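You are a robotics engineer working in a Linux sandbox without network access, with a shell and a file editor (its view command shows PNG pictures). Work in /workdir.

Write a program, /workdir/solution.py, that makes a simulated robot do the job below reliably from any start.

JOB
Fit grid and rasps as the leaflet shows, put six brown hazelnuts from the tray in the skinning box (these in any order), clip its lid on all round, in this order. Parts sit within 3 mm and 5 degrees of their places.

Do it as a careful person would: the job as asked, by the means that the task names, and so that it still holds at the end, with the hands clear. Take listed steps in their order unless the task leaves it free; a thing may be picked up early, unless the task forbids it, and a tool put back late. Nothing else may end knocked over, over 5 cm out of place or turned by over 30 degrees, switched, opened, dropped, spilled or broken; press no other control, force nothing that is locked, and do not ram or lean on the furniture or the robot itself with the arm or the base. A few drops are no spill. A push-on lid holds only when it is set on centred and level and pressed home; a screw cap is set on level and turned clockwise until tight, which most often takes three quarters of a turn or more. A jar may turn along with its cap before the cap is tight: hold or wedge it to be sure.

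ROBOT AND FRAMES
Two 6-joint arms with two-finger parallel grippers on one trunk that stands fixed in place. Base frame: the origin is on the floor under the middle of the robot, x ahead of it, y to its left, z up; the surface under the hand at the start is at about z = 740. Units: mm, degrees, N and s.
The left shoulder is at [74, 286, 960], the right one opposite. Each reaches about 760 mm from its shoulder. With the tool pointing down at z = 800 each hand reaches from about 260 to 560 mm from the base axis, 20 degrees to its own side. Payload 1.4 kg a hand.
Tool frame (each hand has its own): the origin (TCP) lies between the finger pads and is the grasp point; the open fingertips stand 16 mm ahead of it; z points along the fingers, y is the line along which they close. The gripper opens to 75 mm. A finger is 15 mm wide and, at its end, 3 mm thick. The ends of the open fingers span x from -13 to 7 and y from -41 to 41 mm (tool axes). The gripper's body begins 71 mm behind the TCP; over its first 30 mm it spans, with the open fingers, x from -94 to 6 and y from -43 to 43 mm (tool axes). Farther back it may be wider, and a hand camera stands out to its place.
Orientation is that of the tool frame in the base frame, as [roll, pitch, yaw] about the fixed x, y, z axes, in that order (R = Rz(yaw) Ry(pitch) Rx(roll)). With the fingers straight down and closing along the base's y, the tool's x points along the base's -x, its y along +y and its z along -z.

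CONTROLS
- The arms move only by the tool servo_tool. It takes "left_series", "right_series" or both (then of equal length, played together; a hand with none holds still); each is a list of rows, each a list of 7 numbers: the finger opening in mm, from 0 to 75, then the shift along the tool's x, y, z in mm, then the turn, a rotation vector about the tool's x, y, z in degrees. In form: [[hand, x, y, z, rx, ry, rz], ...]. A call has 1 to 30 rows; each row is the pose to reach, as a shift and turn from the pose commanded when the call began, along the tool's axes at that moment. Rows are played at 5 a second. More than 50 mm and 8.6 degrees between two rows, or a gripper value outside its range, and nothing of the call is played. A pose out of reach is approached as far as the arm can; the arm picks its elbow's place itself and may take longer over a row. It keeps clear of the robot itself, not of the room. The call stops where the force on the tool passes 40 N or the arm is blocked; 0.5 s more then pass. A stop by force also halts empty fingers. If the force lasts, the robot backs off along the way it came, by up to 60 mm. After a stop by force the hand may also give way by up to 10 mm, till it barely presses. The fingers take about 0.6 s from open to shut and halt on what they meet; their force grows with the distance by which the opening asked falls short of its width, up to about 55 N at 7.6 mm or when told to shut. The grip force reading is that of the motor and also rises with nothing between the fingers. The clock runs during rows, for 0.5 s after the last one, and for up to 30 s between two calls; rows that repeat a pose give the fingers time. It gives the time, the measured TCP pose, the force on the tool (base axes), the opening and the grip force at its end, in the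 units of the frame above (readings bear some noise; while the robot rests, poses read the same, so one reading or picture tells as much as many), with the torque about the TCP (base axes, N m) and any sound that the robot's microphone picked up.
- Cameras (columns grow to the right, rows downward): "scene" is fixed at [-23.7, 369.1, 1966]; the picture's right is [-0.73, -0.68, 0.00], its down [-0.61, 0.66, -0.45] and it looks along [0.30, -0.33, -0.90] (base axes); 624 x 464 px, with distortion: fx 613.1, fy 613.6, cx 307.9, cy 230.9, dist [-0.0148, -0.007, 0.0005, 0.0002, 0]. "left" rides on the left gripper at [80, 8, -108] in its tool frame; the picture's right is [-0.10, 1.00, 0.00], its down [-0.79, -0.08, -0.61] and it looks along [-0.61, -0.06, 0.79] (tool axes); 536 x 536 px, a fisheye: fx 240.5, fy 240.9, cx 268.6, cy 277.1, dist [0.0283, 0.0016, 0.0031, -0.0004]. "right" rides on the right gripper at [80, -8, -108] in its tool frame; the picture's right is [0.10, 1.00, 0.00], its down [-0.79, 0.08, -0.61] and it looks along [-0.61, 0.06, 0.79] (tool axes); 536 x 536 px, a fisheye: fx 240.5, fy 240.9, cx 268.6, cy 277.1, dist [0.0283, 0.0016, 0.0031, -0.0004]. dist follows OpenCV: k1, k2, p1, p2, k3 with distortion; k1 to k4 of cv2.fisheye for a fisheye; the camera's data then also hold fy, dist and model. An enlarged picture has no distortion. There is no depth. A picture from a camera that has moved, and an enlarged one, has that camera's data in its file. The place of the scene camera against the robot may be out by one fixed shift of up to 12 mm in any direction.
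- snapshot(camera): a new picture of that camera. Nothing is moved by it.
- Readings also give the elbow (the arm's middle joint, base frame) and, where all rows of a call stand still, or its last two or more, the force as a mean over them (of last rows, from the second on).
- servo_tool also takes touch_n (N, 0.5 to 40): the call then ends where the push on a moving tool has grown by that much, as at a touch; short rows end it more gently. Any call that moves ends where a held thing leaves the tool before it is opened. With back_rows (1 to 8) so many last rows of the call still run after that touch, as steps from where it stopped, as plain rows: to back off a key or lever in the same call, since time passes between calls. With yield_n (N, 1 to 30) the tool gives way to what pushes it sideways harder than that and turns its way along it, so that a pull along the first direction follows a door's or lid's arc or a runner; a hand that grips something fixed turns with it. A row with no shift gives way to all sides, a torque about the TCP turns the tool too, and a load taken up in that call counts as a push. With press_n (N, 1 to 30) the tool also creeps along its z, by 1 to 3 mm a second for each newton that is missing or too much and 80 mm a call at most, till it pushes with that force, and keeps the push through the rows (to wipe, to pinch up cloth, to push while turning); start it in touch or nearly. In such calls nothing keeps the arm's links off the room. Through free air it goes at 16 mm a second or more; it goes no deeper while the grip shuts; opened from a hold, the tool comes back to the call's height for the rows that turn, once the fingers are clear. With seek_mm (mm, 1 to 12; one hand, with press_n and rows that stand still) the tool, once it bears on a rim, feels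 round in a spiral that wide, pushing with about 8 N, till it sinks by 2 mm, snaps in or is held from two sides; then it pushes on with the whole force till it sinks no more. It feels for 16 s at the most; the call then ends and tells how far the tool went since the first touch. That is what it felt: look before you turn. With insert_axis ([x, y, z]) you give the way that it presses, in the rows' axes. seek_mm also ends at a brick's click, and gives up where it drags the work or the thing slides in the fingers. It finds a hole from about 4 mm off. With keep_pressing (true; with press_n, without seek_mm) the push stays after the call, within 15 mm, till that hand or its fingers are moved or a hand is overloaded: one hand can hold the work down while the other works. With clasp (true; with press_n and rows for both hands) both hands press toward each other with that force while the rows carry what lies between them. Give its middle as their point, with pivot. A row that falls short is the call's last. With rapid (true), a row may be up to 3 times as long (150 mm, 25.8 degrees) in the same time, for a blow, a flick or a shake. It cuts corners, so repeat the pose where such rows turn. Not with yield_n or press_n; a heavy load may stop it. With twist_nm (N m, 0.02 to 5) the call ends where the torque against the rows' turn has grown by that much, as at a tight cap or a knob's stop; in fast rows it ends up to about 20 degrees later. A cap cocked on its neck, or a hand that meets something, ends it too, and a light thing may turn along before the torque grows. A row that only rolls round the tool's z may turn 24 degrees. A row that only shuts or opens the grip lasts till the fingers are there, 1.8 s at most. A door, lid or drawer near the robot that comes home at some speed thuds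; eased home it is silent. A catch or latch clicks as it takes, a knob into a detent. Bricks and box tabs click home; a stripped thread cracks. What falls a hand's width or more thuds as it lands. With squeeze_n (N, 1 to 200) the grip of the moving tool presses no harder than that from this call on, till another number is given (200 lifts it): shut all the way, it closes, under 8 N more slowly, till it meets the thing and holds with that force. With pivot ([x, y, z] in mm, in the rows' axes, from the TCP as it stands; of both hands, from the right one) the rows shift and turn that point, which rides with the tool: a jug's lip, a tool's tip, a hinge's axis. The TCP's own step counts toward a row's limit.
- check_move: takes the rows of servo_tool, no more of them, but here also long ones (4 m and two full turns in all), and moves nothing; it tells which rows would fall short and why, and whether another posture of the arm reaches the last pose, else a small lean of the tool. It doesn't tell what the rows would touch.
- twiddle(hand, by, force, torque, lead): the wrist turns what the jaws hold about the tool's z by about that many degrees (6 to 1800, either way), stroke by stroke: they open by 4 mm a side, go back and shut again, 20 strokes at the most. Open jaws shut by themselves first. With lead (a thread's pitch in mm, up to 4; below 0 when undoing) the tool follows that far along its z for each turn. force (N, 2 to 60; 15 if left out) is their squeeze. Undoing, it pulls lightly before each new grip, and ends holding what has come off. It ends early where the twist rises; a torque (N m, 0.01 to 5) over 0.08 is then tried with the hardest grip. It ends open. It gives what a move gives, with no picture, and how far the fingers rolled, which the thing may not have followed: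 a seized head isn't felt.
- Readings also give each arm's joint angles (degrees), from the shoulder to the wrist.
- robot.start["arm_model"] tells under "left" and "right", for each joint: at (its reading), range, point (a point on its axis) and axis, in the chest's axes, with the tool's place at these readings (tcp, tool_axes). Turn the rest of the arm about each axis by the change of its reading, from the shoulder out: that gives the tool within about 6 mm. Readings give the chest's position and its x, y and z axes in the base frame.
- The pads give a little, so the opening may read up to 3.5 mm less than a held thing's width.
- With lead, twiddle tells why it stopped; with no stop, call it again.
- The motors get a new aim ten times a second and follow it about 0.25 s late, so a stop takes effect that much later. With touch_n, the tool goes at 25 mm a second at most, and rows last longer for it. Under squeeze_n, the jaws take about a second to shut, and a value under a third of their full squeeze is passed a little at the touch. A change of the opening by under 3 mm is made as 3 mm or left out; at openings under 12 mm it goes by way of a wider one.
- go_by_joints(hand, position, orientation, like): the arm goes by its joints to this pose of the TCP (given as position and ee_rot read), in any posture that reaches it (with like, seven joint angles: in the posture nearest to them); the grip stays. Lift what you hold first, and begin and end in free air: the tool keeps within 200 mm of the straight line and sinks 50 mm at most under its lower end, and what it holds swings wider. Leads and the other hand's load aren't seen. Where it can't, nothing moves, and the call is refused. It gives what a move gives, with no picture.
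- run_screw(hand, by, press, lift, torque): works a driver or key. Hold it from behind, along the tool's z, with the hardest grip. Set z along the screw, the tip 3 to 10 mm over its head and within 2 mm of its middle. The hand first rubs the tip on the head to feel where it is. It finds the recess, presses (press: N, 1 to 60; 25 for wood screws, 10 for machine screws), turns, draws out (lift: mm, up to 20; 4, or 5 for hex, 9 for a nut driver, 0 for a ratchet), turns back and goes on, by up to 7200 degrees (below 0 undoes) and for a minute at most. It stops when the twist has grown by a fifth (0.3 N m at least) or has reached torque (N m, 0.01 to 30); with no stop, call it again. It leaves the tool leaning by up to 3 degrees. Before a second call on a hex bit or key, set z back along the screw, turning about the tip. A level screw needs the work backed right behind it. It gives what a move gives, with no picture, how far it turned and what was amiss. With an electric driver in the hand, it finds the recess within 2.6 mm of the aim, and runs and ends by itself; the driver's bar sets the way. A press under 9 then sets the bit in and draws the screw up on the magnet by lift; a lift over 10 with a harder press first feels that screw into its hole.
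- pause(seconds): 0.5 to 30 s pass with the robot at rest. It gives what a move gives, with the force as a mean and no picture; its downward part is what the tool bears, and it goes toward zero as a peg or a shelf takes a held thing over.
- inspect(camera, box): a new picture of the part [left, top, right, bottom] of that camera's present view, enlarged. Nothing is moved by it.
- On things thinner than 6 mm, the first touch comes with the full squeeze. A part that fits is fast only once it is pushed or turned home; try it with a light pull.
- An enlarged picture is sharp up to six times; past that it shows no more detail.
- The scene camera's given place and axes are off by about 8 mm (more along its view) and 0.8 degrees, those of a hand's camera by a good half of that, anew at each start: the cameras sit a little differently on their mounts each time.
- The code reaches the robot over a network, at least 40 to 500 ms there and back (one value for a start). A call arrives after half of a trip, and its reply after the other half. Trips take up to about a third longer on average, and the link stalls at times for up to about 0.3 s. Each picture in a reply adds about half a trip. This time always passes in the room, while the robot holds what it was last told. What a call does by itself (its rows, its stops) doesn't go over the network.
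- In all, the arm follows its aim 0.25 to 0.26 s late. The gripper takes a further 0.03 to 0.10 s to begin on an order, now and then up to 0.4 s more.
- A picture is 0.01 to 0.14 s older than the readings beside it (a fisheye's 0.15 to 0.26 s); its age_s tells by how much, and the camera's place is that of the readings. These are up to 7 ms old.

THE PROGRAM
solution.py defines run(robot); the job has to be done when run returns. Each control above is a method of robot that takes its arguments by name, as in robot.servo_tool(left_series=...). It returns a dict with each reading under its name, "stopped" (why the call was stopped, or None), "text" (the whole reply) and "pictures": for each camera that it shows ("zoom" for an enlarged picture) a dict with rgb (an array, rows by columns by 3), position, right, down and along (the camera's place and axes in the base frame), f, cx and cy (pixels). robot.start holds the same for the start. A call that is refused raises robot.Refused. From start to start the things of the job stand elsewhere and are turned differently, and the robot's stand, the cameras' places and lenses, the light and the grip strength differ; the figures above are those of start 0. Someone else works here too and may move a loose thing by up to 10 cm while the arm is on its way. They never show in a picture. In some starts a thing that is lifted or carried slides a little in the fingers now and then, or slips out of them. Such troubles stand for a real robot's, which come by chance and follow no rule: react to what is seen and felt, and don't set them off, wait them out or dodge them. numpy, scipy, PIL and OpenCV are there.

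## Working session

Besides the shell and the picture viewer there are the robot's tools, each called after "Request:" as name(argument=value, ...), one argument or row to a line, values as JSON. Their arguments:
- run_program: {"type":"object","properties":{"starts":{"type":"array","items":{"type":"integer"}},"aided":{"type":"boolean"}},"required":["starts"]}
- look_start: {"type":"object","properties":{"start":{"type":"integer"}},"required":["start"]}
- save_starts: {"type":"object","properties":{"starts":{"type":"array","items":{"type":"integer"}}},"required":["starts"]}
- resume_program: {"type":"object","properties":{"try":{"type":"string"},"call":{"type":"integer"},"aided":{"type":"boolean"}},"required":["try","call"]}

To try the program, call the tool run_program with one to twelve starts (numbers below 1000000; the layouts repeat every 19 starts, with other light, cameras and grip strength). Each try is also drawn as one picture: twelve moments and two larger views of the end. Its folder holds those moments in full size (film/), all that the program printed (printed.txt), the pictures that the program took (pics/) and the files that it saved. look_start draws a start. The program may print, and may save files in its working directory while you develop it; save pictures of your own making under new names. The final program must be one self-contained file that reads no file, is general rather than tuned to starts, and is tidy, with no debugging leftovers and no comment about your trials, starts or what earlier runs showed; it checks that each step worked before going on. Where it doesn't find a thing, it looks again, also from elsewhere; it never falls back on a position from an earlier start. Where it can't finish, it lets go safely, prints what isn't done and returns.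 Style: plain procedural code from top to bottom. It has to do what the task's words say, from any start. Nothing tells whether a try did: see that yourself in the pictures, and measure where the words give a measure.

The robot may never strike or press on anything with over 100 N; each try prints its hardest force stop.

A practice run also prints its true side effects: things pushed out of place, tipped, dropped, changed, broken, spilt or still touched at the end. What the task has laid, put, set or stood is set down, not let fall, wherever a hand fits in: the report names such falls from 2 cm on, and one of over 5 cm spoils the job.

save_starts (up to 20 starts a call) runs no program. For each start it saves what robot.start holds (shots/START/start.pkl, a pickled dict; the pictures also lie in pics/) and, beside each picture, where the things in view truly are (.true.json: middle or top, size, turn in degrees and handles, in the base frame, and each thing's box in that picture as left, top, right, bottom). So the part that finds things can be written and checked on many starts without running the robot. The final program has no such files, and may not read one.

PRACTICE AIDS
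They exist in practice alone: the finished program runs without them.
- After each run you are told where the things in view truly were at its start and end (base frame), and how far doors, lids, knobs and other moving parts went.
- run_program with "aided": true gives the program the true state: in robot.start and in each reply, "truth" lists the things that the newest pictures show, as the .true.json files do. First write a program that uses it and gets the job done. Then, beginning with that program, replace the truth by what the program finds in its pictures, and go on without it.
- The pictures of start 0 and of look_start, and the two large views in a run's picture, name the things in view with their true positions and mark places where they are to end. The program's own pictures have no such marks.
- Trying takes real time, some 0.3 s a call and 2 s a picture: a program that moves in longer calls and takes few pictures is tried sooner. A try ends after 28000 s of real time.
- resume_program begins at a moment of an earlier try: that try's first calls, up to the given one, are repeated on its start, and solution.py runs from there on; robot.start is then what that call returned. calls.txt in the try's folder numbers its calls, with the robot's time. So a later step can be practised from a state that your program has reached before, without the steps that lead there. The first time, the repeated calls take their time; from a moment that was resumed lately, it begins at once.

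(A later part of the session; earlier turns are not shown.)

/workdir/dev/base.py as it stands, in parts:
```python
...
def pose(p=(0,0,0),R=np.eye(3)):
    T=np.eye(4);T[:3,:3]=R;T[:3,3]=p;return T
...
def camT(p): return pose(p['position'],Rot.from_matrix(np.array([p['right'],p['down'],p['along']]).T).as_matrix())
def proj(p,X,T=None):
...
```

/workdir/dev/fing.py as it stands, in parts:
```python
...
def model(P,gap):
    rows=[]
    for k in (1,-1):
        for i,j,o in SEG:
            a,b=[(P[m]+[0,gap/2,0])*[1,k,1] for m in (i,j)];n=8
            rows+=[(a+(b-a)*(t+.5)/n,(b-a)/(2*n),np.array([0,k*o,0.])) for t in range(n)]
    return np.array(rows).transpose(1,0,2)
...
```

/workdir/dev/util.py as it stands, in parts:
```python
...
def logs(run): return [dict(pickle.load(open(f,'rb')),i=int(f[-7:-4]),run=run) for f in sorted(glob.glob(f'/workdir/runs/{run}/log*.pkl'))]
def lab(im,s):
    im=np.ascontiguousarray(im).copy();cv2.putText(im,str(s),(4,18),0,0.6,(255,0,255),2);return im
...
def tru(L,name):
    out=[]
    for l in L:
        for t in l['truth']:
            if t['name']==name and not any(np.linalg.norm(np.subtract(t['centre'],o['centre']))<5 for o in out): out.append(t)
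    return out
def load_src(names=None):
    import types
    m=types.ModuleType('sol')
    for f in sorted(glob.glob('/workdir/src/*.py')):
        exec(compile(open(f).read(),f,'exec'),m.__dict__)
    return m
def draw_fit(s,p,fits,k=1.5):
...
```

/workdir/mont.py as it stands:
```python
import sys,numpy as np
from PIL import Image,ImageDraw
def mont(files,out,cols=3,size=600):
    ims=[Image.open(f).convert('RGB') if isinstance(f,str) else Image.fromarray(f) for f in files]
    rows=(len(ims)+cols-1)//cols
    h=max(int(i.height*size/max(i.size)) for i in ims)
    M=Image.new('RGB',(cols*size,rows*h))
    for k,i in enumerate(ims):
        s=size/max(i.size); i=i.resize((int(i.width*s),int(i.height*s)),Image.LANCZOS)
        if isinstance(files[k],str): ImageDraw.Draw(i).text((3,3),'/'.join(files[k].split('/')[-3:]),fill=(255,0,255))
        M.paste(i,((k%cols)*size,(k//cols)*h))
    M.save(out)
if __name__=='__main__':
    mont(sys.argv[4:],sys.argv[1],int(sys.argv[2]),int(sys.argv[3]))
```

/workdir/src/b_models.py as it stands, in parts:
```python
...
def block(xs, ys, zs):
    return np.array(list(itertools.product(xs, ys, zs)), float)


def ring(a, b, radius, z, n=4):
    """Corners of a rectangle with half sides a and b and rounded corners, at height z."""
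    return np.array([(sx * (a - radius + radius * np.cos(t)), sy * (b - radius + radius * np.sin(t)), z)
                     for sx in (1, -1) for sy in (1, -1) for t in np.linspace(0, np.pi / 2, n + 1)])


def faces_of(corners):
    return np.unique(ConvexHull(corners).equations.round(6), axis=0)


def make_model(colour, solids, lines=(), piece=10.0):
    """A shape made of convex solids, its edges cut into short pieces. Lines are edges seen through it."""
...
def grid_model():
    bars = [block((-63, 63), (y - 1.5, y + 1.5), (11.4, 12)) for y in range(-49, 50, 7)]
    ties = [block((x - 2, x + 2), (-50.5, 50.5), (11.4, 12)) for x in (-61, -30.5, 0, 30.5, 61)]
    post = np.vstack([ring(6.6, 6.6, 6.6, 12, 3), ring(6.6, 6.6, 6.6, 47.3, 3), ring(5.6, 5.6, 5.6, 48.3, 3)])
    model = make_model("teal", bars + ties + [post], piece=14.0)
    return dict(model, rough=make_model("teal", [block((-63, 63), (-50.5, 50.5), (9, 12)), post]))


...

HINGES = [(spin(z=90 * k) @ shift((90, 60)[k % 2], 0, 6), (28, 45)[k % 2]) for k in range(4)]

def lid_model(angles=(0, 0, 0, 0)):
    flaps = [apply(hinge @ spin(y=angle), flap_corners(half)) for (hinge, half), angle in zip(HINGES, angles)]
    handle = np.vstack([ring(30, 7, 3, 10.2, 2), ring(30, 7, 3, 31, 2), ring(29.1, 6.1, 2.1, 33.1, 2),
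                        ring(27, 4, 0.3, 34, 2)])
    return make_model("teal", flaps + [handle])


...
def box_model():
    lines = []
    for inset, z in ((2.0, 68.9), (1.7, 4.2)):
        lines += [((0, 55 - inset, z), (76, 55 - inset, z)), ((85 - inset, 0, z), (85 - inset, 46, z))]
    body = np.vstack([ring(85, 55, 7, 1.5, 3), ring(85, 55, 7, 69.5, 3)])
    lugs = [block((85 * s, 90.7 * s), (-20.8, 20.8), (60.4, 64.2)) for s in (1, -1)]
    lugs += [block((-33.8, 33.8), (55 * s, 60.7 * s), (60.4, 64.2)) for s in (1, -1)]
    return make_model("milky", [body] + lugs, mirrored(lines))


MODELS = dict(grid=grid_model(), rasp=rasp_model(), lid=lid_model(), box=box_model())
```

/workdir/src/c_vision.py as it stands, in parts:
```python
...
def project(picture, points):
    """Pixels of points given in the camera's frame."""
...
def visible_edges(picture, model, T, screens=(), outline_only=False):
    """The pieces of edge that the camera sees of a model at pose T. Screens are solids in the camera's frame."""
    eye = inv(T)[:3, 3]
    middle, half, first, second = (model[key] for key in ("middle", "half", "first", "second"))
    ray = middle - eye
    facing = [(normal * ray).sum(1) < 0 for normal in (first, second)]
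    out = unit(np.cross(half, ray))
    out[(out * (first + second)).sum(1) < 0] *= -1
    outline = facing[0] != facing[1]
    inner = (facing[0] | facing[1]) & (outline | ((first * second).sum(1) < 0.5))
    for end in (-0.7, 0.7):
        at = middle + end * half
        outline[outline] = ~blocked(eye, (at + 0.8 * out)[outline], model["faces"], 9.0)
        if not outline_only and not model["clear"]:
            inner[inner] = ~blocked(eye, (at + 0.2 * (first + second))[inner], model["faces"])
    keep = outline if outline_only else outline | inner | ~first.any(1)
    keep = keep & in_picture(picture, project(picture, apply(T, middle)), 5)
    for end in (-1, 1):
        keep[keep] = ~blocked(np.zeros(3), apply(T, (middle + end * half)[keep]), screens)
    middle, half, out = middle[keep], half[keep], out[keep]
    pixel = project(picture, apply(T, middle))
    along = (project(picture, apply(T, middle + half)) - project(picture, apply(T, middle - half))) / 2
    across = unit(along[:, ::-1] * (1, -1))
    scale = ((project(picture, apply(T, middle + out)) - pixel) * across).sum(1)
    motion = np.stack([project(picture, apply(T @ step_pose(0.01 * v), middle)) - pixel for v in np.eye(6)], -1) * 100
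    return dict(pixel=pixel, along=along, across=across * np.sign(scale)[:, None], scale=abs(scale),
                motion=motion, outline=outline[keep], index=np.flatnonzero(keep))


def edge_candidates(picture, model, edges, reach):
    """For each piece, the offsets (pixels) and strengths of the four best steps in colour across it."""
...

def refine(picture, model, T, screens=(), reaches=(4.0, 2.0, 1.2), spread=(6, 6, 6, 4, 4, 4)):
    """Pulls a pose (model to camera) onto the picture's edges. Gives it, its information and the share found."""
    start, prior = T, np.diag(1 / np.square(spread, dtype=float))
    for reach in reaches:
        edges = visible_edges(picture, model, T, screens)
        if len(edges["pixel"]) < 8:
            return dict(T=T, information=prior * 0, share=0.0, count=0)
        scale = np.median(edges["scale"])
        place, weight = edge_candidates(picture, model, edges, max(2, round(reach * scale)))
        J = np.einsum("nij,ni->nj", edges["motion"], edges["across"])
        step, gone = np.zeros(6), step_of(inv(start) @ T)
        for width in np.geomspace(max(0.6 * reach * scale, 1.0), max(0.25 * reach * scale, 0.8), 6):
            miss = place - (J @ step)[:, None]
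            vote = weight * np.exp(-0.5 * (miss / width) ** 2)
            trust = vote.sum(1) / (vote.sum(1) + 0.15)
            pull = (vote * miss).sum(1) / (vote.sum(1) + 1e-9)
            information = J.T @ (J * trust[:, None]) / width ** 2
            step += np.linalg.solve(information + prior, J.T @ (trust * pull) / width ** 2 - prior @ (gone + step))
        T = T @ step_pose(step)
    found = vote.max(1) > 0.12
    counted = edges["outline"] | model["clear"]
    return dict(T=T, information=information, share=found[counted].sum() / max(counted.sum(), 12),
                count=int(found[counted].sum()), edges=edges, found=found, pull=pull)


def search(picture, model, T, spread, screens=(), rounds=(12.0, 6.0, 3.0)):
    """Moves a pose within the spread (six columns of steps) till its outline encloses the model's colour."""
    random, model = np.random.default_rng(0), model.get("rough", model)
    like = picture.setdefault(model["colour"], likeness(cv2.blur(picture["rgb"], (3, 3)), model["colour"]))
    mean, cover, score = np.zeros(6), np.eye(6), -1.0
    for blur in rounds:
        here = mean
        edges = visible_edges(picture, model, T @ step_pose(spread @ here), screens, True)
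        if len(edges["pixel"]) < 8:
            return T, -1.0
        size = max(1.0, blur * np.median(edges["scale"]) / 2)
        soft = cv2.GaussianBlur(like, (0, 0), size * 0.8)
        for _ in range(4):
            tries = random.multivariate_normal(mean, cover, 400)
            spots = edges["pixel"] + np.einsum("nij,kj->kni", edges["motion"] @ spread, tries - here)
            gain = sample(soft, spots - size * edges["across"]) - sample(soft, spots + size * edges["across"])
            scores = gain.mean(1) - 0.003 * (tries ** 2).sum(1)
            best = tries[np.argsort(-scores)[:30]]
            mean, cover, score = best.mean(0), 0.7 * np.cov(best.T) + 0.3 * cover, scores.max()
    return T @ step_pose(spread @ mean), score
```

View /workdir/v/a.png

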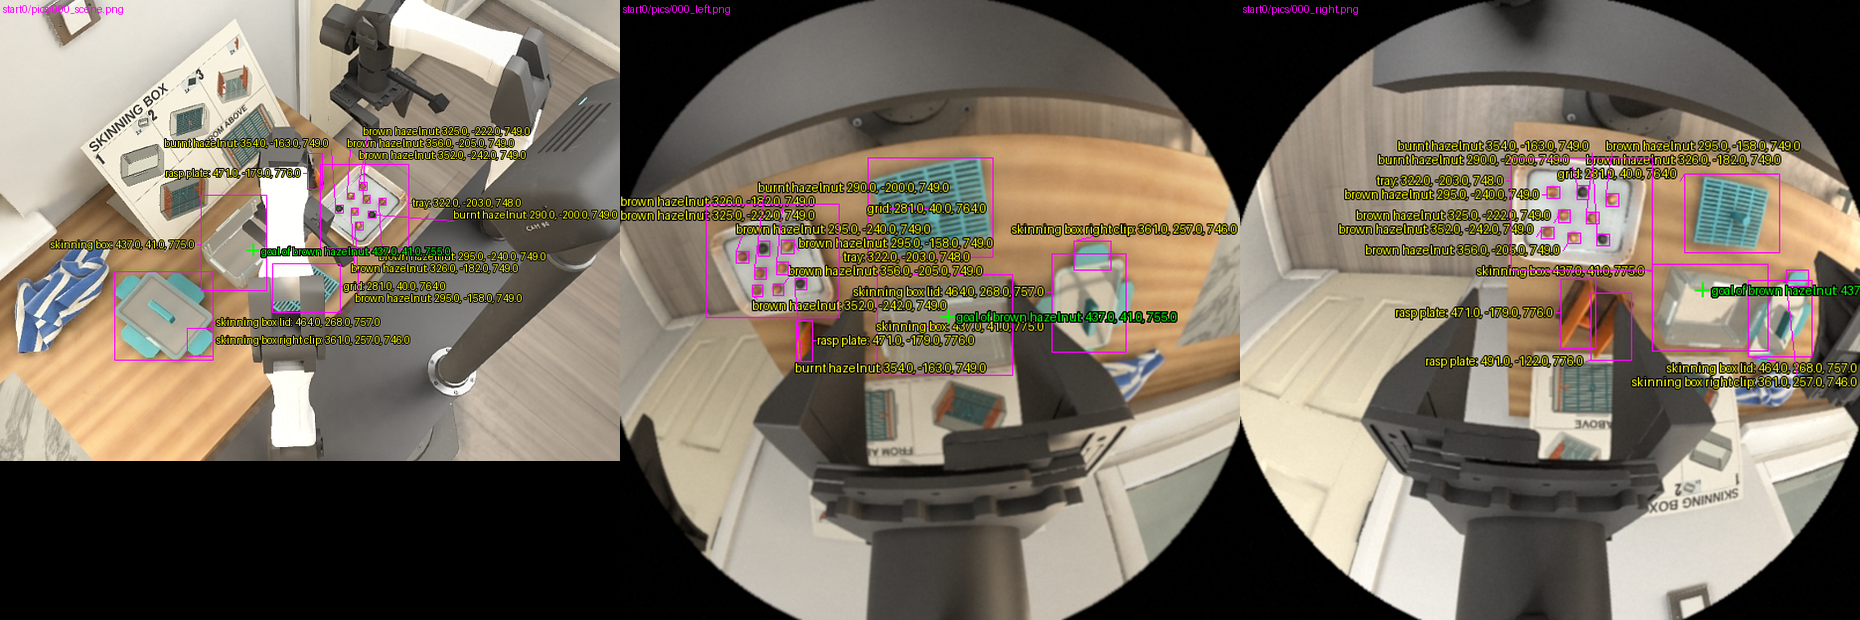

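```bash
cd /workdir; cat > src/a_geom.py <<'EOF'
import itertools

import cv2
import numpy as np
from scipy.spatial import ConvexHull
from scipy.spatial.transform import Rotation

TABLE = 740.0
SIDE = {"left": 1.0, "right": -1.0}
OTHER = {"left": "right", "right": "left"}
DOWN = np.diag([-1.0, 1.0, -1.0, 1.0])
UP = np.array([0.0, 0.0, 1.0])
X, Y, Z = 0, 1, 2
inv = np.linalg.inv
norm = np.linalg.norm

state = {}   # the robot, and the estimate of all errors with its covariance
arms = {}    # for each hand: its readings, its command and its camera
things = {}  # for each thing: its pose and what carries it


# ------------------------------------------------------------------ poses (mm and degrees)

def shift(x=0.0, y=0.0, z=0.0):
    place = np.stack(np.broadcast_arrays(x, y, z), -1)
    T = np.tile(np.eye(4), place.shape[:-1] + (1, 1))
    T[..., :3, 3] = place
    return T


def spin(axis, angle):
    T = np.tile(np.eye(4), np.shape(angle) + (1, 1))
    i, j = (axis + 1) % 3, (axis + 2) % 3
    T[..., i, i] = T[..., j, j] = cos(angle)
    T[..., j, i], T[..., i, j] = sin(angle), -sin(angle)
    return T


def step_pose(step):
    """Pose of six numbers: a shift and a rotation vector."""
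    step = np.array(step, float)
    T = shift(*step.T[:3])
    T[..., :3, :3] = Rotation.from_rotvec(step[..., 3:], degrees=True).as_matrix()
    return T


def step_of(T):
    return np.concatenate([T[..., :3, 3], Rotation.from_matrix(T[..., :3, :3]).as_rotvec(degrees=True)], -1)


def apply(T, points):
    return np.asarray(points, float) @ np.swapaxes(T[..., :3, :3], -1, -2) + (
        T[:3, 3] if T.ndim == 2 else T[..., None, :3, 3])


def sin(angle):
    return np.sin(np.radians(angle))


def cos(angle):
    return np.cos(np.radians(angle))


def angle_of(x, y):
    return np.degrees(np.arctan2(y, x))


def yaw_of(T):
    return angle_of(T[..., 1, 1], -T[..., 0, 1])


def tilt_of(T):
    return np.degrees(np.arccos(np.clip(T[..., 2, 2], -1, 1)))


def wrap(angle, period=360.0):
    return (angle + period / 2) % period - period / 2


def unit(v):
    return v / (norm(v, axis=-1, keepdims=True) + 1e-12)


def combinations(*values):
    """All combinations of the values, one flat array for each argument."""
    return [a.ravel() for a in np.meshgrid(*values, indexing="ij")]
EOF
python3 - <<'EOF'
import re
p='/workdir/src/b_models.py';s=open(p).read()
s=s.replace("spin(z=90 * k)","spin(Z, 90 * k)").replace("spin(y=angle)","spin(Y, angle)")
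s=s.replace("(11.4, 12)","(10.5, 11.1)").replace("6.6, 12, 3)","6.6, 11.1, 3)").replace("47.3","46.8").replace("48.3","47.8").replace("(9, 12)","(8, 11)")
s=s.replace("1.5, 3), ring(85, 55, 7, 69.5, 3)","1.8, 3), ring(85, 55, 7, 69.8, 3)").replace("((2.0, 68.9), (1.7, 4.2))","((2.0, 69.2), (1.7, 4.5))").replace("(60.4, 64.2)","(60.7, 64.5)")
s=s.replace('''MODELS = dict(''','''FINGER = [[(5.5, 0, 16), (5.5, 2.9, 16), (-3.3, 2.9, 16), (-3.3, -0.2, 16)],
          [(6.5, 0, 12.2), (6.5, 3.5, 12.2), (-7, 3.5, 12.2), (-7, -0.15, 12.2)],
          [(6.5, 0.7, -10.7), (6.5, 7.6, -10.7), (-29.5, 7.6, -10.7), (-29.5, 0.7, -10.7)],
          [(6.5, 3, -60), (6.5, 27.8, -60), (-97, 27.8, -60), (-97, 3.5, -60)]]


def finger_sections(gap):
    """Four cross-sections of each finger, from the tip to the root, in the tool's frame."""
    return [(np.array(FINGER) + (0, gap / 2, 0)) * (1, side, 1) for side in (1, -1)]


def finger_solids(gap):
    return [np.vstack(part) for finger in finger_sections(gap) for part in (finger[:3], finger[2:])]


MODELS = dict(''')
open(p,'w').write(s)
p='/workdir/src/c_vision.py';s=open(p).read()
s=s.replace("""    motion = np.stack([project(picture, apply(T @ step_pose(0.01 * v), middle)) - pixel for v in np.eye(6)], -1) * 100
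""","""    motion = np.moveaxis(project(picture, apply(T @ step_pose(0.01 * np.eye(6)), middle)) - pixel, 0, -1) * 100
""")
a=s.index("def refine(");b=s.index("def search(")
s=s[:a]+'''def refine(picture, model, T, cover, screens=(), reaches=(4.0, 3.0, 2.0, 1.2, 1.2)):
    """Pulls a pose (model to camera) onto the picture's edges. Gives it, its covariance and the share found."""
    start, prior = T, inv(cover)
    for reach in reaches:
        edges = visible_edges(picture, model, T, screens)
        if len(edges["pixel"]) < 8:
            return dict(T=T, share=0.0, count=0)
        scale = np.median(edges["scale"])
        place, weight = edge_candidates(picture, model, edges, max(2, round(reach * scale)))
        J = np.einsum("nij,ni->nj", edges["motion"], edges["across"])
        step, gone = np.zeros(6), step_of(inv(start) @ T)
        for width in np.geomspace(max(0.6 * reach * scale, 1.0), max(0.25 * reach * scale, 0.8), 6):
            miss = place - (J @ step)[:, None]
            vote = weight * np.exp(-0.5 * (miss / width) ** 2)
            trust = vote.sum(1) / (vote.sum(1) + 0.15)
            pull = (vote * miss).sum(1) / (vote.sum(1) + 1e-9)
            information = J.T @ (J * trust[:, None]) / width ** 2
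            step += np.linalg.solve(information + prior, J.T @ (trust * pull) / width ** 2 - prior @ (gone + step))
        T = T @ step_pose(step)
    found = vote.max(1) > 0.12
    counted = edges["outline"] | model["clear"]
    cover = inv(information + np.eye(6) / 400)
    return dict(T=T, bias=cover @ prior @ (gone + step), cover=cover, count=int(found[counted].sum()),
                share=found[counted].sum() / max(counted.sum(), 12), edges=edges, found=found)


'''+s[b:]
open(p,'w').write(s)
EOF
cat > src/d_arm.py <<'EOF'


# ------------------------------------------------------------------ the arms and their errors

LOWEST = np.array([-120.0, -80.0, 24.0, -85.0, -85.0, -115.0])
HIGHEST = np.array([120.0, 110.0, 165.0, 85.0, 85.0, 115.0])
FOOT = {hand: shift(60, 300 * side, 960) for hand, side in SIDE.items()}
WRIST_TO_TOOL = DOWN @ shift(44, 0, 166.3)

# Expected value and spread of each kind of error in an arm's readings.
ARM_ERRORS = dict(zero=([0] * 6, [1.2, 1.5, 1.5, 3, 3, 3]),
                  sag=([0, 0.04, 0.02, 0.4, 0.5, 0], [0.01, 0.1, 0.15, 0.4, 0.6, 0.01]),
                  play=([0] * 6, [0.1, 0.08, 0.1, 0.2, 0.2, 0.25]),
                  foot=([0, 0, 0, 0, -0.4, 0], [10, 10, 10, 0.6, 0.8, 0.01]),
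                  camera=([0] * 6, [4, 4, 4, 0.4, 0.4, 0.4]))
RASPS = ("first rasp", "second rasp")
UNKNOWNS = [*itertools.product(SIDE, ARM_ERRORS), "box", "grid", "lid", *RASPS, "rack", "tray", "nut"]
SLOT = {key: slice(6 * k, 6 * k + 6) for k, key in enumerate(UNKNOWNS)}


def links(q):
    """Frames of the elbow, the forearm's end, the wrist and the tool on the arm's foot."""
    q = np.moveaxis(np.asarray(q, float), -1, 0)
    elbow = spin(Z, q[0]) @ shift(20) @ spin(Y, q[1]) @ shift(z=264) @ spin(Y, q[2] - 90)
    forearm = elbow @ shift(245, 0, 60) @ spin(Y, q[3] - 90)
    wrist = forearm @ shift(z=-74) @ spin(X, q[4]) @ spin(Z, q[5])
    return elbow, forearm, wrist, wrist @ WRIST_TO_TOOL


def solve_joints(T):
    """Joint angles for tool poses on the arm's foot; out of reach, the elbow's angle lies beyond its range."""
    wrist = T @ inv(WRIST_TO_TOOL)
    swing = angle_of(wrist[..., 0, 3], wrist[..., 1, 3])
    W = shift(-20) @ spin(Z, -swing) @ wrist
    pitch = angle_of(W[..., 2, 2], W[..., 0, 2])
    roll = angle_of(np.hypot(W[..., 2, 2], W[..., 0, 2]), -W[..., 1, 2])
    out, up = W[..., 0, 3] + 74 * sin(pitch), W[..., 2, 3] + 74 * cos(pitch)
    forearm = np.hypot(245, 60)
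    bend = np.degrees(np.arccos(np.clip((out ** 2 + up ** 2 - 264 ** 2 - forearm ** 2) / (528 * forearm), -1, 1)))
    shoulder = angle_of(up, out) - angle_of(264 + forearm * cos(bend), forearm * sin(bend))
    elbow = bend + angle_of(245, 60)
    return np.stack([swing, shoulder, elbow, pitch + 180 - shoulder - elbow, roll,
                     angle_of(W[..., 1, 1], W[..., 1, 0])], -1)


def joint_errors(hand, q, errors):
    """How far the joints truly stand from their readings: zero error, play, and sag under the arm's weight."""
    upper, fore = q[..., 1], q[..., 1] + q[..., 2] - 90
    pitch = fore + q[..., 3] - 90
    wrist = 0.23 * cos(pitch) - (1.01 + 0.48 * cos(q[..., 4])) * sin(pitch)
    elbow = wrist + 4.65 * cos(fore) + 1.35 * sin(fore)
    load = np.stack([0 * upper, elbow + 7.7 * sin(upper), elbow, wrist, -0.48 * sin(q[..., 4]) * cos(pitch),
                     0 * upper], -1)
    return sum(errors[..., SLOT[hand, kind]] * factor for kind, factor in (("zero", 1), ("play", 1), ("sag", load)))


def foot_pose(hand, errors=None):
    return FOOT[hand] @ step_pose((state["errors"] if errors is None else errors)[..., SLOT[hand, "foot"]])


def true_links(hand, q=None, errors=None):
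    q = arms[hand]["q"] if q is None else np.asarray(q, float)
    errors = state["errors"] if errors is None else errors
    return [foot_pose(hand, errors) @ link for link in links(q + joint_errors(hand, q, errors))]


def tool_pose(hand, q=None, errors=None):
    return true_links(hand, q, errors)[-1]


def camera_mount(hand, errors=None):
    return arms[hand]["mount"] @ step_pose((state["errors"] if errors is None else errors)[..., SLOT[hand, "camera"]])


def camera_pose(hand, errors=None):
    return tool_pose(hand, errors=errors) @ camera_mount(hand, errors)


def joints_for(hand, T):
    """The readings at which the tool truly stands at these poses."""
    q = solve_joints(inv(foot_pose(hand)) @ T)
    return q - joint_errors(hand, q - joint_errors(hand, q, state["errors"]), state["errors"])


def joint_room(q):
    return np.minimum(q - LOWEST, HIGHEST - q).min(-1)


# ------------------------------------------------------------------ one Kalman filter for arms and things

def reset(key, spread, value=0.0):
    slot = SLOT[key]
    state["errors"][slot] = value
    state["cover"][slot, :] = state["cover"][:, slot] = 0
    state["cover"][slot, slot] = np.diag(np.square(spread))


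def pose_of(name, errors=None):
    """Pose of a hand or a thing in the room."""
    errors = state["errors"] if errors is None else errors
    if name in SIDE:
        return tool_pose(name, errors=errors)
    T = things[name]["T"] @ step_pose(errors[..., SLOT[name]])
    return pose_of(things[name]["carrier"], errors) @ T if things[name]["carrier"] else T


def believe(name, T, spread, carrier=None):
    """Takes a thing to be at a pose, give or take the spread, and to move with its carrier from now on."""
    things.setdefault(name, {}).update(T=inv(pose_of(carrier)) @ T if carrier else T, carrier=carrier)
    reset(name, spread)


def forget_play(hand, kept):
    slot = SLOT[hand, "play"]
    state["errors"][slot] *= kept
    state["cover"][slot, :] *= kept
    state["cover"][:, slot] *= kept
    state["cover"][slot, slot] += (1 - kept ** 2) * np.diag(np.square(ARM_ERRORS["play"][1]))


def linearise(predict, errors, T=None):
    """The step from T to the predicted pose, and how it changes with each error."""
    poses = predict(errors + 0.01 * np.eye(len(errors) + 1, len(errors), -1))
    steps = step_of(inv(poses[0] if T is None else T) @ poses)
    return steps[0], (steps[1:] - steps[0]).T * 100


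def uncertainty(predict):
    H = linearise(predict, state["errors"])[1]
    return H @ state["cover"] @ H.T


def absorb(predict, fit, limit=40.0):
    """Corrects the estimate by a fitted pose, unless the two disagree by more than chance allows."""
    noise = 2 * fit["cover"] + np.diag([0.2, 0.2, 0.35, 0.15, 0.15, 0.08]) ** 2
    errors = state["errors"]
    for _ in range(3):
        miss, H = linearise(predict, errors, fit["T"])
        news = fit["bias"] - miss + H @ (errors - state["errors"])
        weight = inv(H @ state["cover"] @ H.T + noise)
        gain = state["cover"] @ H.T @ weight
        errors = state["errors"] + gain @ news
    fit["surprise"] = news @ weight @ news
    if fit["surprise"] < limit:
        cover = state["cover"] - gain @ H @ state["cover"]
        state.update(errors=errors, cover=(cover + cover.T) / 2)
    return fit["surprise"] < limit
EOF
cat > dev/t4.py <<'EOF'
from util import *
import base,time
s=load_src();np.set_printoptions(precision=2,suppress=True,linewidth=190)
NM={'box':'skinning box','grid':'grid','lid':'skinning box lid'}
def screens(h,gap):
    M=s.inv(s.camera_mount(h));return [s.faces_of(s.apply(M,c)) for c in s.finger_solids(gap)+[s.block((-100,8),(-62,62),(-130,-58))]]
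ims=[]
for run in ['005_start9','005_start2','005_start17']:
    L=logs(run);n=6*len(s.UNKNOWNS);s.state.update(errors=np.zeros(n),cover=np.eye(n))
    st=pickle.load(open(f'../shots/{run.split("start")[1]}/start.pkl','rb'))
    for h in s.SIDE:
        for k,(m,sg) in s.ARM_ERRORS.items(): s.reset((h,k),sg,m)
        l=[l for l in L if l['cam']==h][0];s.arms[h]=dict(mount=s.inv(l[h+'T'])@base.camT(l['pic']))
    TR={}
    for k,nm in NM.items():
        t=tru(L,nm)[0];TR[k]=s.shift(*t['centre'][:2],740)@s.spin(2,t['yaw']);s.believe(k,TR[k],[15,15,.2,.1,.1,4])
    for l in L: l['pic']['float']=l['pic']['rgb'].astype(np.float32)
    for l in L:
        h=l['cam'];p=l['pic']
        if l['tag']!='fingers' or 30<l[h+'gap']<50: continue
        m=s.make_model('dark',s.finger_solids(l[h+'gap']),piece=4.);pred=lambda e:s.inv(s.camera_mount(h,e))
        sc=[s.faces_of(s.apply(pred(s.state['errors']),s.block((-100,8),(-70,70),(-130,-22))))]
        C=s.uncertainty(pred)+np.diag([.5,.5,.5,.05,.05,.05])**2
        T,_=s.search(p,m,pred(s.state['errors']),np.linalg.cholesky(C),sc,rounds=(5,2.5));f=s.refine(p,m,T,C,sc,reaches=(2,1.2,.8,.8));s.absorb(pred,f)
        print(run,h,'finger',round(f['share'],2),f['count'],round(f['surprise'],1),s.state['errors'][s.SLOT[h,'camera']]);ims.append(draw_fit(s,p,[f]))
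    R={h:[] for h in s.SIDE};t0=time.time()
    for l in L:
        h=l['cam'];p=l['pic']
        if l['tag']=='fingers': continue
        s.arms[h]['q']=s.solve_joints(s.inv(s.FOOT[h])@base.camT(p)@s.inv(s.arms[h]['mount']));s.forget_play(h,0)
        G0=s.tool_pose(h);su=[]
        for k in ('lid','box','grid'):
            pred=lambda e:s.inv(s.camera_pose(h,e))@s.pose_of(k,e)
            T=pred(s.state['errors']);C=s.uncertainty(pred)+np.diag([1,1,1,.3,.3,.3])**2;sc=screens(h,l[h+'gap'])
            if np.linalg.norm(T[:3,3])>380 or T[2,3]/np.linalg.norm(T[:3,3])<.65: continue
            if np.trace(C[:3,:3])>12: T,_=s.search(p,s.MODELS[k],T,np.linalg.cholesky(C),sc)
            f=s.refine(p,s.MODELS[k],T,C,sc,reaches=(2.5,2,1.2,1.2) if k=='grid' else (4,3,2,1.2,1.2))
            if f['share']>.65 and f['count']>25: s.absorb(pred,f);su.append(f['surprise'])
        if su: R[h].append(np.r_[s.step_of(s.inv(G0)@s.tool_pose(h)),max(su)])
    for h in s.SIDE:
        r=np.array(R[h]);print(h,len(r),'moves',np.linalg.norm(r[:,:3],axis=1).round(1),'surpr',np.percentile(r[:,6],[50,90,100]),'rms',r[10:,:6].std(0))
        print('   ',*[s.state['errors'][s.SLOT[h,k]] for k in ('zero','sag','foot','camera')])
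        T0=base.pose(st[h+'_position'],base.Rot.from_euler('xyz',st[h+'_ee_rot'],degrees=True).as_matrix())
        D=TR['box']@s.inv(s.pose_of('box'))
        print('    at start',(D@s.tool_pose(h,s.solve_joints(s.inv(s.FOOT[h])@T0)))[:3,3]-T0[:3,3])
    print(time.time()-t0,*[s.state['errors'][s.SLOT[k]] for k in NM])
mont(ims[:4],'../v/a.png',4,480)
EOF
cd dev; python3 t4.py
```

```text
005_start9 left finger 1.0 22 3.1 [ 0.34 -3.39  5.71  0.07  0.01  0.18]
005_start9 left finger 1.0 28 0.9 [ 0.21 -3.61  5.8  -0.    0.07  0.17]
005_start9 left finger 1.0 28 0.4 [ 0.13 -3.67  5.94 -0.02  0.1   0.16]
005_start9 left finger 1.0 28 1.4 [ 0.07 -3.81  5.99 -0.07  0.13  0.15]
005_start9 right finger 1.0 22 2.6 [-1.79 -4.32 -3.26  0.01 -0.02  0.18]
005_start9 right finger 1.0 34 2.2 [-1.67 -4.62 -2.94 -0.04 -0.06  0.23]
005_start9 right finger 1.0 30 1.0 [-1.78 -4.47 -3.22 -0.02 -0.02  0.19]
005_start9 right finger 1.0 34 1.7 [-1.75 -4.6  -3.11 -0.05 -0.03  0.2 ]
left 30 moves [20.3  0.7  1.7  4.2  0.7  1.   1.6  1.8  1.9  1.5  2.2  0.3  1.2  2.4  1.3  0.9  0.9  0.6  0.5  0.6  1.7  1.1  1.4  0.4  0.6  0.5  2.   0.6  0.6  0.5] surpr [ 2.24  6.59 18.69] rms [0.73 0.71 0.4  0.14 0.12 0.14]
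    [-0.04  0.32 -0.08  5.71 -0.36  4.09] [ 0.    0.02 -0.03  0.63  1.07  0.  ] [11.34  4.66 -5.   -0.43 -0.59 -0.  ] [-0.04 -3.98  6.08 -0.18  0.2   0.11]
    at start [ 2.75 19.5   1.7 ]
right 30 moves [8.7 0.9 0.8 4.1 2.3 1.7 0.5 1.9 3.2 2.4 0.9 0.4 1.5 1.  0.5 0.9 0.1 1.  1.2 0.6 0.2 0.6 0.7 0.6 0.9 0.8 0.5 1.  1.1 1.8] surpr [ 4.33  8.29 15.39] rms [0.52 0.44 0.45 0.08 0.1  0.11]
    [ 1.26 -0.31  0.84  0.57 -2.76  0.97] [0.   0.05 0.03 0.28 0.85 0.  ] [-0.76 -2.2   3.17 -0.11 -0.47  0.  ] [-2.2  -4.5  -3.29 -0.    0.17  0.24]
    at start [-2.37 -5.51  1.16]
4.31988525390625 [ 0.29 -7.64 -0.08 -0.15 -0.23  0.08] [ 1.45 -7.9  -0.07  0.09  0.09  0.51] [-4.49  7.51  0.15 -0.04 -0.05  0.18]
005_start2 left finger 1.0 39 4.7 [ 2.38  4.4   3.59  0.26  0.35 -0.31]
005_start2 left finger 1.0 32 1.3 [ 2.36  4.33  3.65  0.22  0.37 -0.31]
005_start2 left finger 1.0 28 3.4 [ 2.31  4.33  3.35  0.17  0.39 -0.32]
005_start2 left finger 1.0 33 1.4 [ 2.26  4.33  3.31  0.14  0.42 -0.31]
005_start2 right finger 1.0 29 0.4 [ 1.36  1.11  0.36 -0.04 -0.01  0.13]
005_start2 right finger 0.97 30 0.5 [ 1.57  1.02  0.39 -0.07 -0.09  0.13]
005_start2 right finger 1.0 28 1.3 [ 1.56  1.16  0.17 -0.06 -0.08  0.2 ]
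005_start2 right finger 0.97 30 0.8 [ 1.71  1.1   0.18 -0.07 -0.14  0.2 ]
left 30 moves [3.4 0.5 0.6 3.3 0.8 0.9 2.1 1.2 0.5 0.3 1.5 2.  0.8 0.9 0.6 0.9 0.9 1.8 0.8 0.9 0.6 1.  1.6 1.6 1.1 1.2 0.4 0.7 0.8 0.1] surpr [ 1.54  6.73 17.45] rms [0.61 0.68 0.38 0.17 0.15 0.19]
    [-0.2   0.92  0.19 -0.55  0.23 -1.76] [0.   0.   0.   0.58 1.1  0.  ] [-2.13 -0.17  4.06  0.07 -0.92 -0.  ] [ 2.24  3.49  3.43 -0.32  0.44 -0.28]
    at start [-0.84 -0.04  1.99]
right 30 moves [5.7 1.  1.1 1.3 0.4 1.2 2.3 1.9 0.6 1.3 0.6 1.1 0.8 1.1 0.7 0.8 1.1 1.7 0.4 1.  1.  0.3 1.  0.8 1.2 0.9 0.8 1.  0.9 0.7] surpr [ 2.48  6.02 13.71] rms [0.72 0.42 0.33 0.07 0.14 0.09]
    [-0.23 -0.6   0.92  0.29  0.6   3.66] [ 0.    0.03 -0.05  0.64  0.65  0.  ] [ 3.99  0.99  1.02 -0.44 -0.33 -0.  ] [ 1.59  1.61  0.01  0.13 -0.05  0.1 ]
    at start [ 1.96 -2.36  1.81]
4.302112817764282 [-1.31  0.69 -0.07 -0.03  0.03 -0.35] [ 1.92 -1.66 -0.12  0.03 -0.15  0.3 ] [ 1.19  0.84  0.19  0.03 -0.01  0.09]
005_start17 left finger 1.0 18 6.2 [ 0.57 -8.05 -5.36  0.15  0.01  0.  ]
005_start17 left finger 1.0 29 0.3 [ 0.47 -7.97 -5.37  0.17  0.05  0.03]
005_start17 left finger 1.0 30 0.3 [ 0.56 -7.97 -5.31  0.18  0.01  0.11]
005_start17 left finger 1.0 35 0.2 [ 0.63 -7.99 -5.32  0.17 -0.01  0.13]
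005_start17 right finger 1.0 27 1.9 [ 0.26 -1.66 -2.88 -0.14  0.01  0.28]
005_start17 right finger 1.0 28 0.3 [ 0.36 -1.71 -2.92 -0.17 -0.02  0.29]
005_start17 right finger 1.0 28 0.2 [ 0.25 -1.69 -2.91 -0.16  0.02  0.3 ]
005_start17 right finger 1.0 34 0.2 [ 0.29 -1.77 -2.91 -0.19  0.    0.3 ]
left 30 moves [4.  0.4 2.2 0.8 0.7 1.3 1.7 1.1 1.  1.  2.5 0.6 1.7 0.8 2.1 0.6 0.4 0.7 0.6 0.8 1.1 0.7 1.1 0.3 0.5 0.5 0.9 1.4 0.6 1.1] surpr [1.7  4.13 8.26] rms [0.69 0.66 0.33 0.1  0.09 0.09]
    [ 0.76  0.88  0.03  0.53 -0.78 -0.76] [ 0.    0.01 -0.03  0.51  1.38  0.  ] [ 4.22  0.2   2.77  0.02 -0.69  0.  ] [ 0.74 -6.82 -5.17  0.62 -0.06  0.17]
    at start [-1.08  0.56  1.49]
right 30 moves [9.7 1.3 1.2 5.1 0.4 1.  3.3 2.6 0.9 4.5 1.3 1.7 1.1 0.9 0.6 0.6 0.2 1.2 0.5 1.1 1.  2.5 1.1 1.  0.5 1.1 1.7 1.5 1.6 1.2] surpr [ 2.79  9.47 44.77] rms [0.62 0.83 0.33 0.17 0.11 0.11]
    [ 0.18  0.24 -0.04 -3.53  1.66  4.45] [0.   0.02 0.03 0.55 0.24 0.  ] [-8.53 -3.28  4.21 -0.82 -0.82  0.  ] [ 0.08 -1.35 -2.46 -0.03  0.06  0.35]
    at start [ 0.08 -0.17  2.48]
4.432856559753418 [-1.81  4.6   0.02 -0.04 -0.05  0.01] [-3.8  -1.17 -0.13  0.1  -0.06  0.16] [ 2.59 -2.72  0.1  -0.02  0.    0.7 ]
```

```bash
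cd /workdir; python3 - <<'EOF'
p='/workdir/src/d_arm.py';s=open(p).read()
s=s.replace("sag=([0, 0.04, 0.02, 0.4, 0.5, 0], [0.01, 0.1, 0.15, 0.4, 0.6, 0.01])","sag=([0, 0.03, 0.02, 0.5, 0.8, 0], [0.01, 0.08, 0.1, 0.3, 0.5, 0.01])")
s=s.replace("foot=([0, 0, 0, 0, -0.4, 0], [10, 10, 10, 0.6, 0.8, 0.01])","foot=([0, 0, 0, 0, -0.6, 0], [7, 7, 7, 0.5, 0.5, 0.01])")
open(p,'w').write(s)
EOF
cat > dev/leaf.py <<'EOF'
from util import *
import base,json
s=load_src()
ims=[]
for n in (0,3,5,7,11,15):
    st=pickle.load(open(f'../shots/{n}/start.pkl','rb'))
    p=st['pictures']['scene']
    xs,ys=np.meshgrid(np.arange(900,100,-2.5),np.arange(700,-600,-2.5),indexing='ij')
    uv=base.proj(p,np.c_[xs.ravel(),ys.ravel(),0*xs.ravel()+740]).astype(np.float32).reshape(*xs.shape,2)
    im=cv2.remap(p['rgb'],uv[...,0],uv[...,1],cv2.INTER_CUBIC)
    for x in range(100,900,100):
        for y in range(-500,700,100): cv2.circle(im,(int((700-y)/2.5),int((900-x)/2.5)),1+(y==0)+(x==500),(255,0,0),-1)
    ims.append(lab(im,n))
cv2.imwrite('../v/a.png',np.vstack([np.hstack(ims[:3]),np.hstack(ims[3:])])[:,:,::-1])
EOF
cd dev; python3 leaf.py
```

```text
(no output)
```

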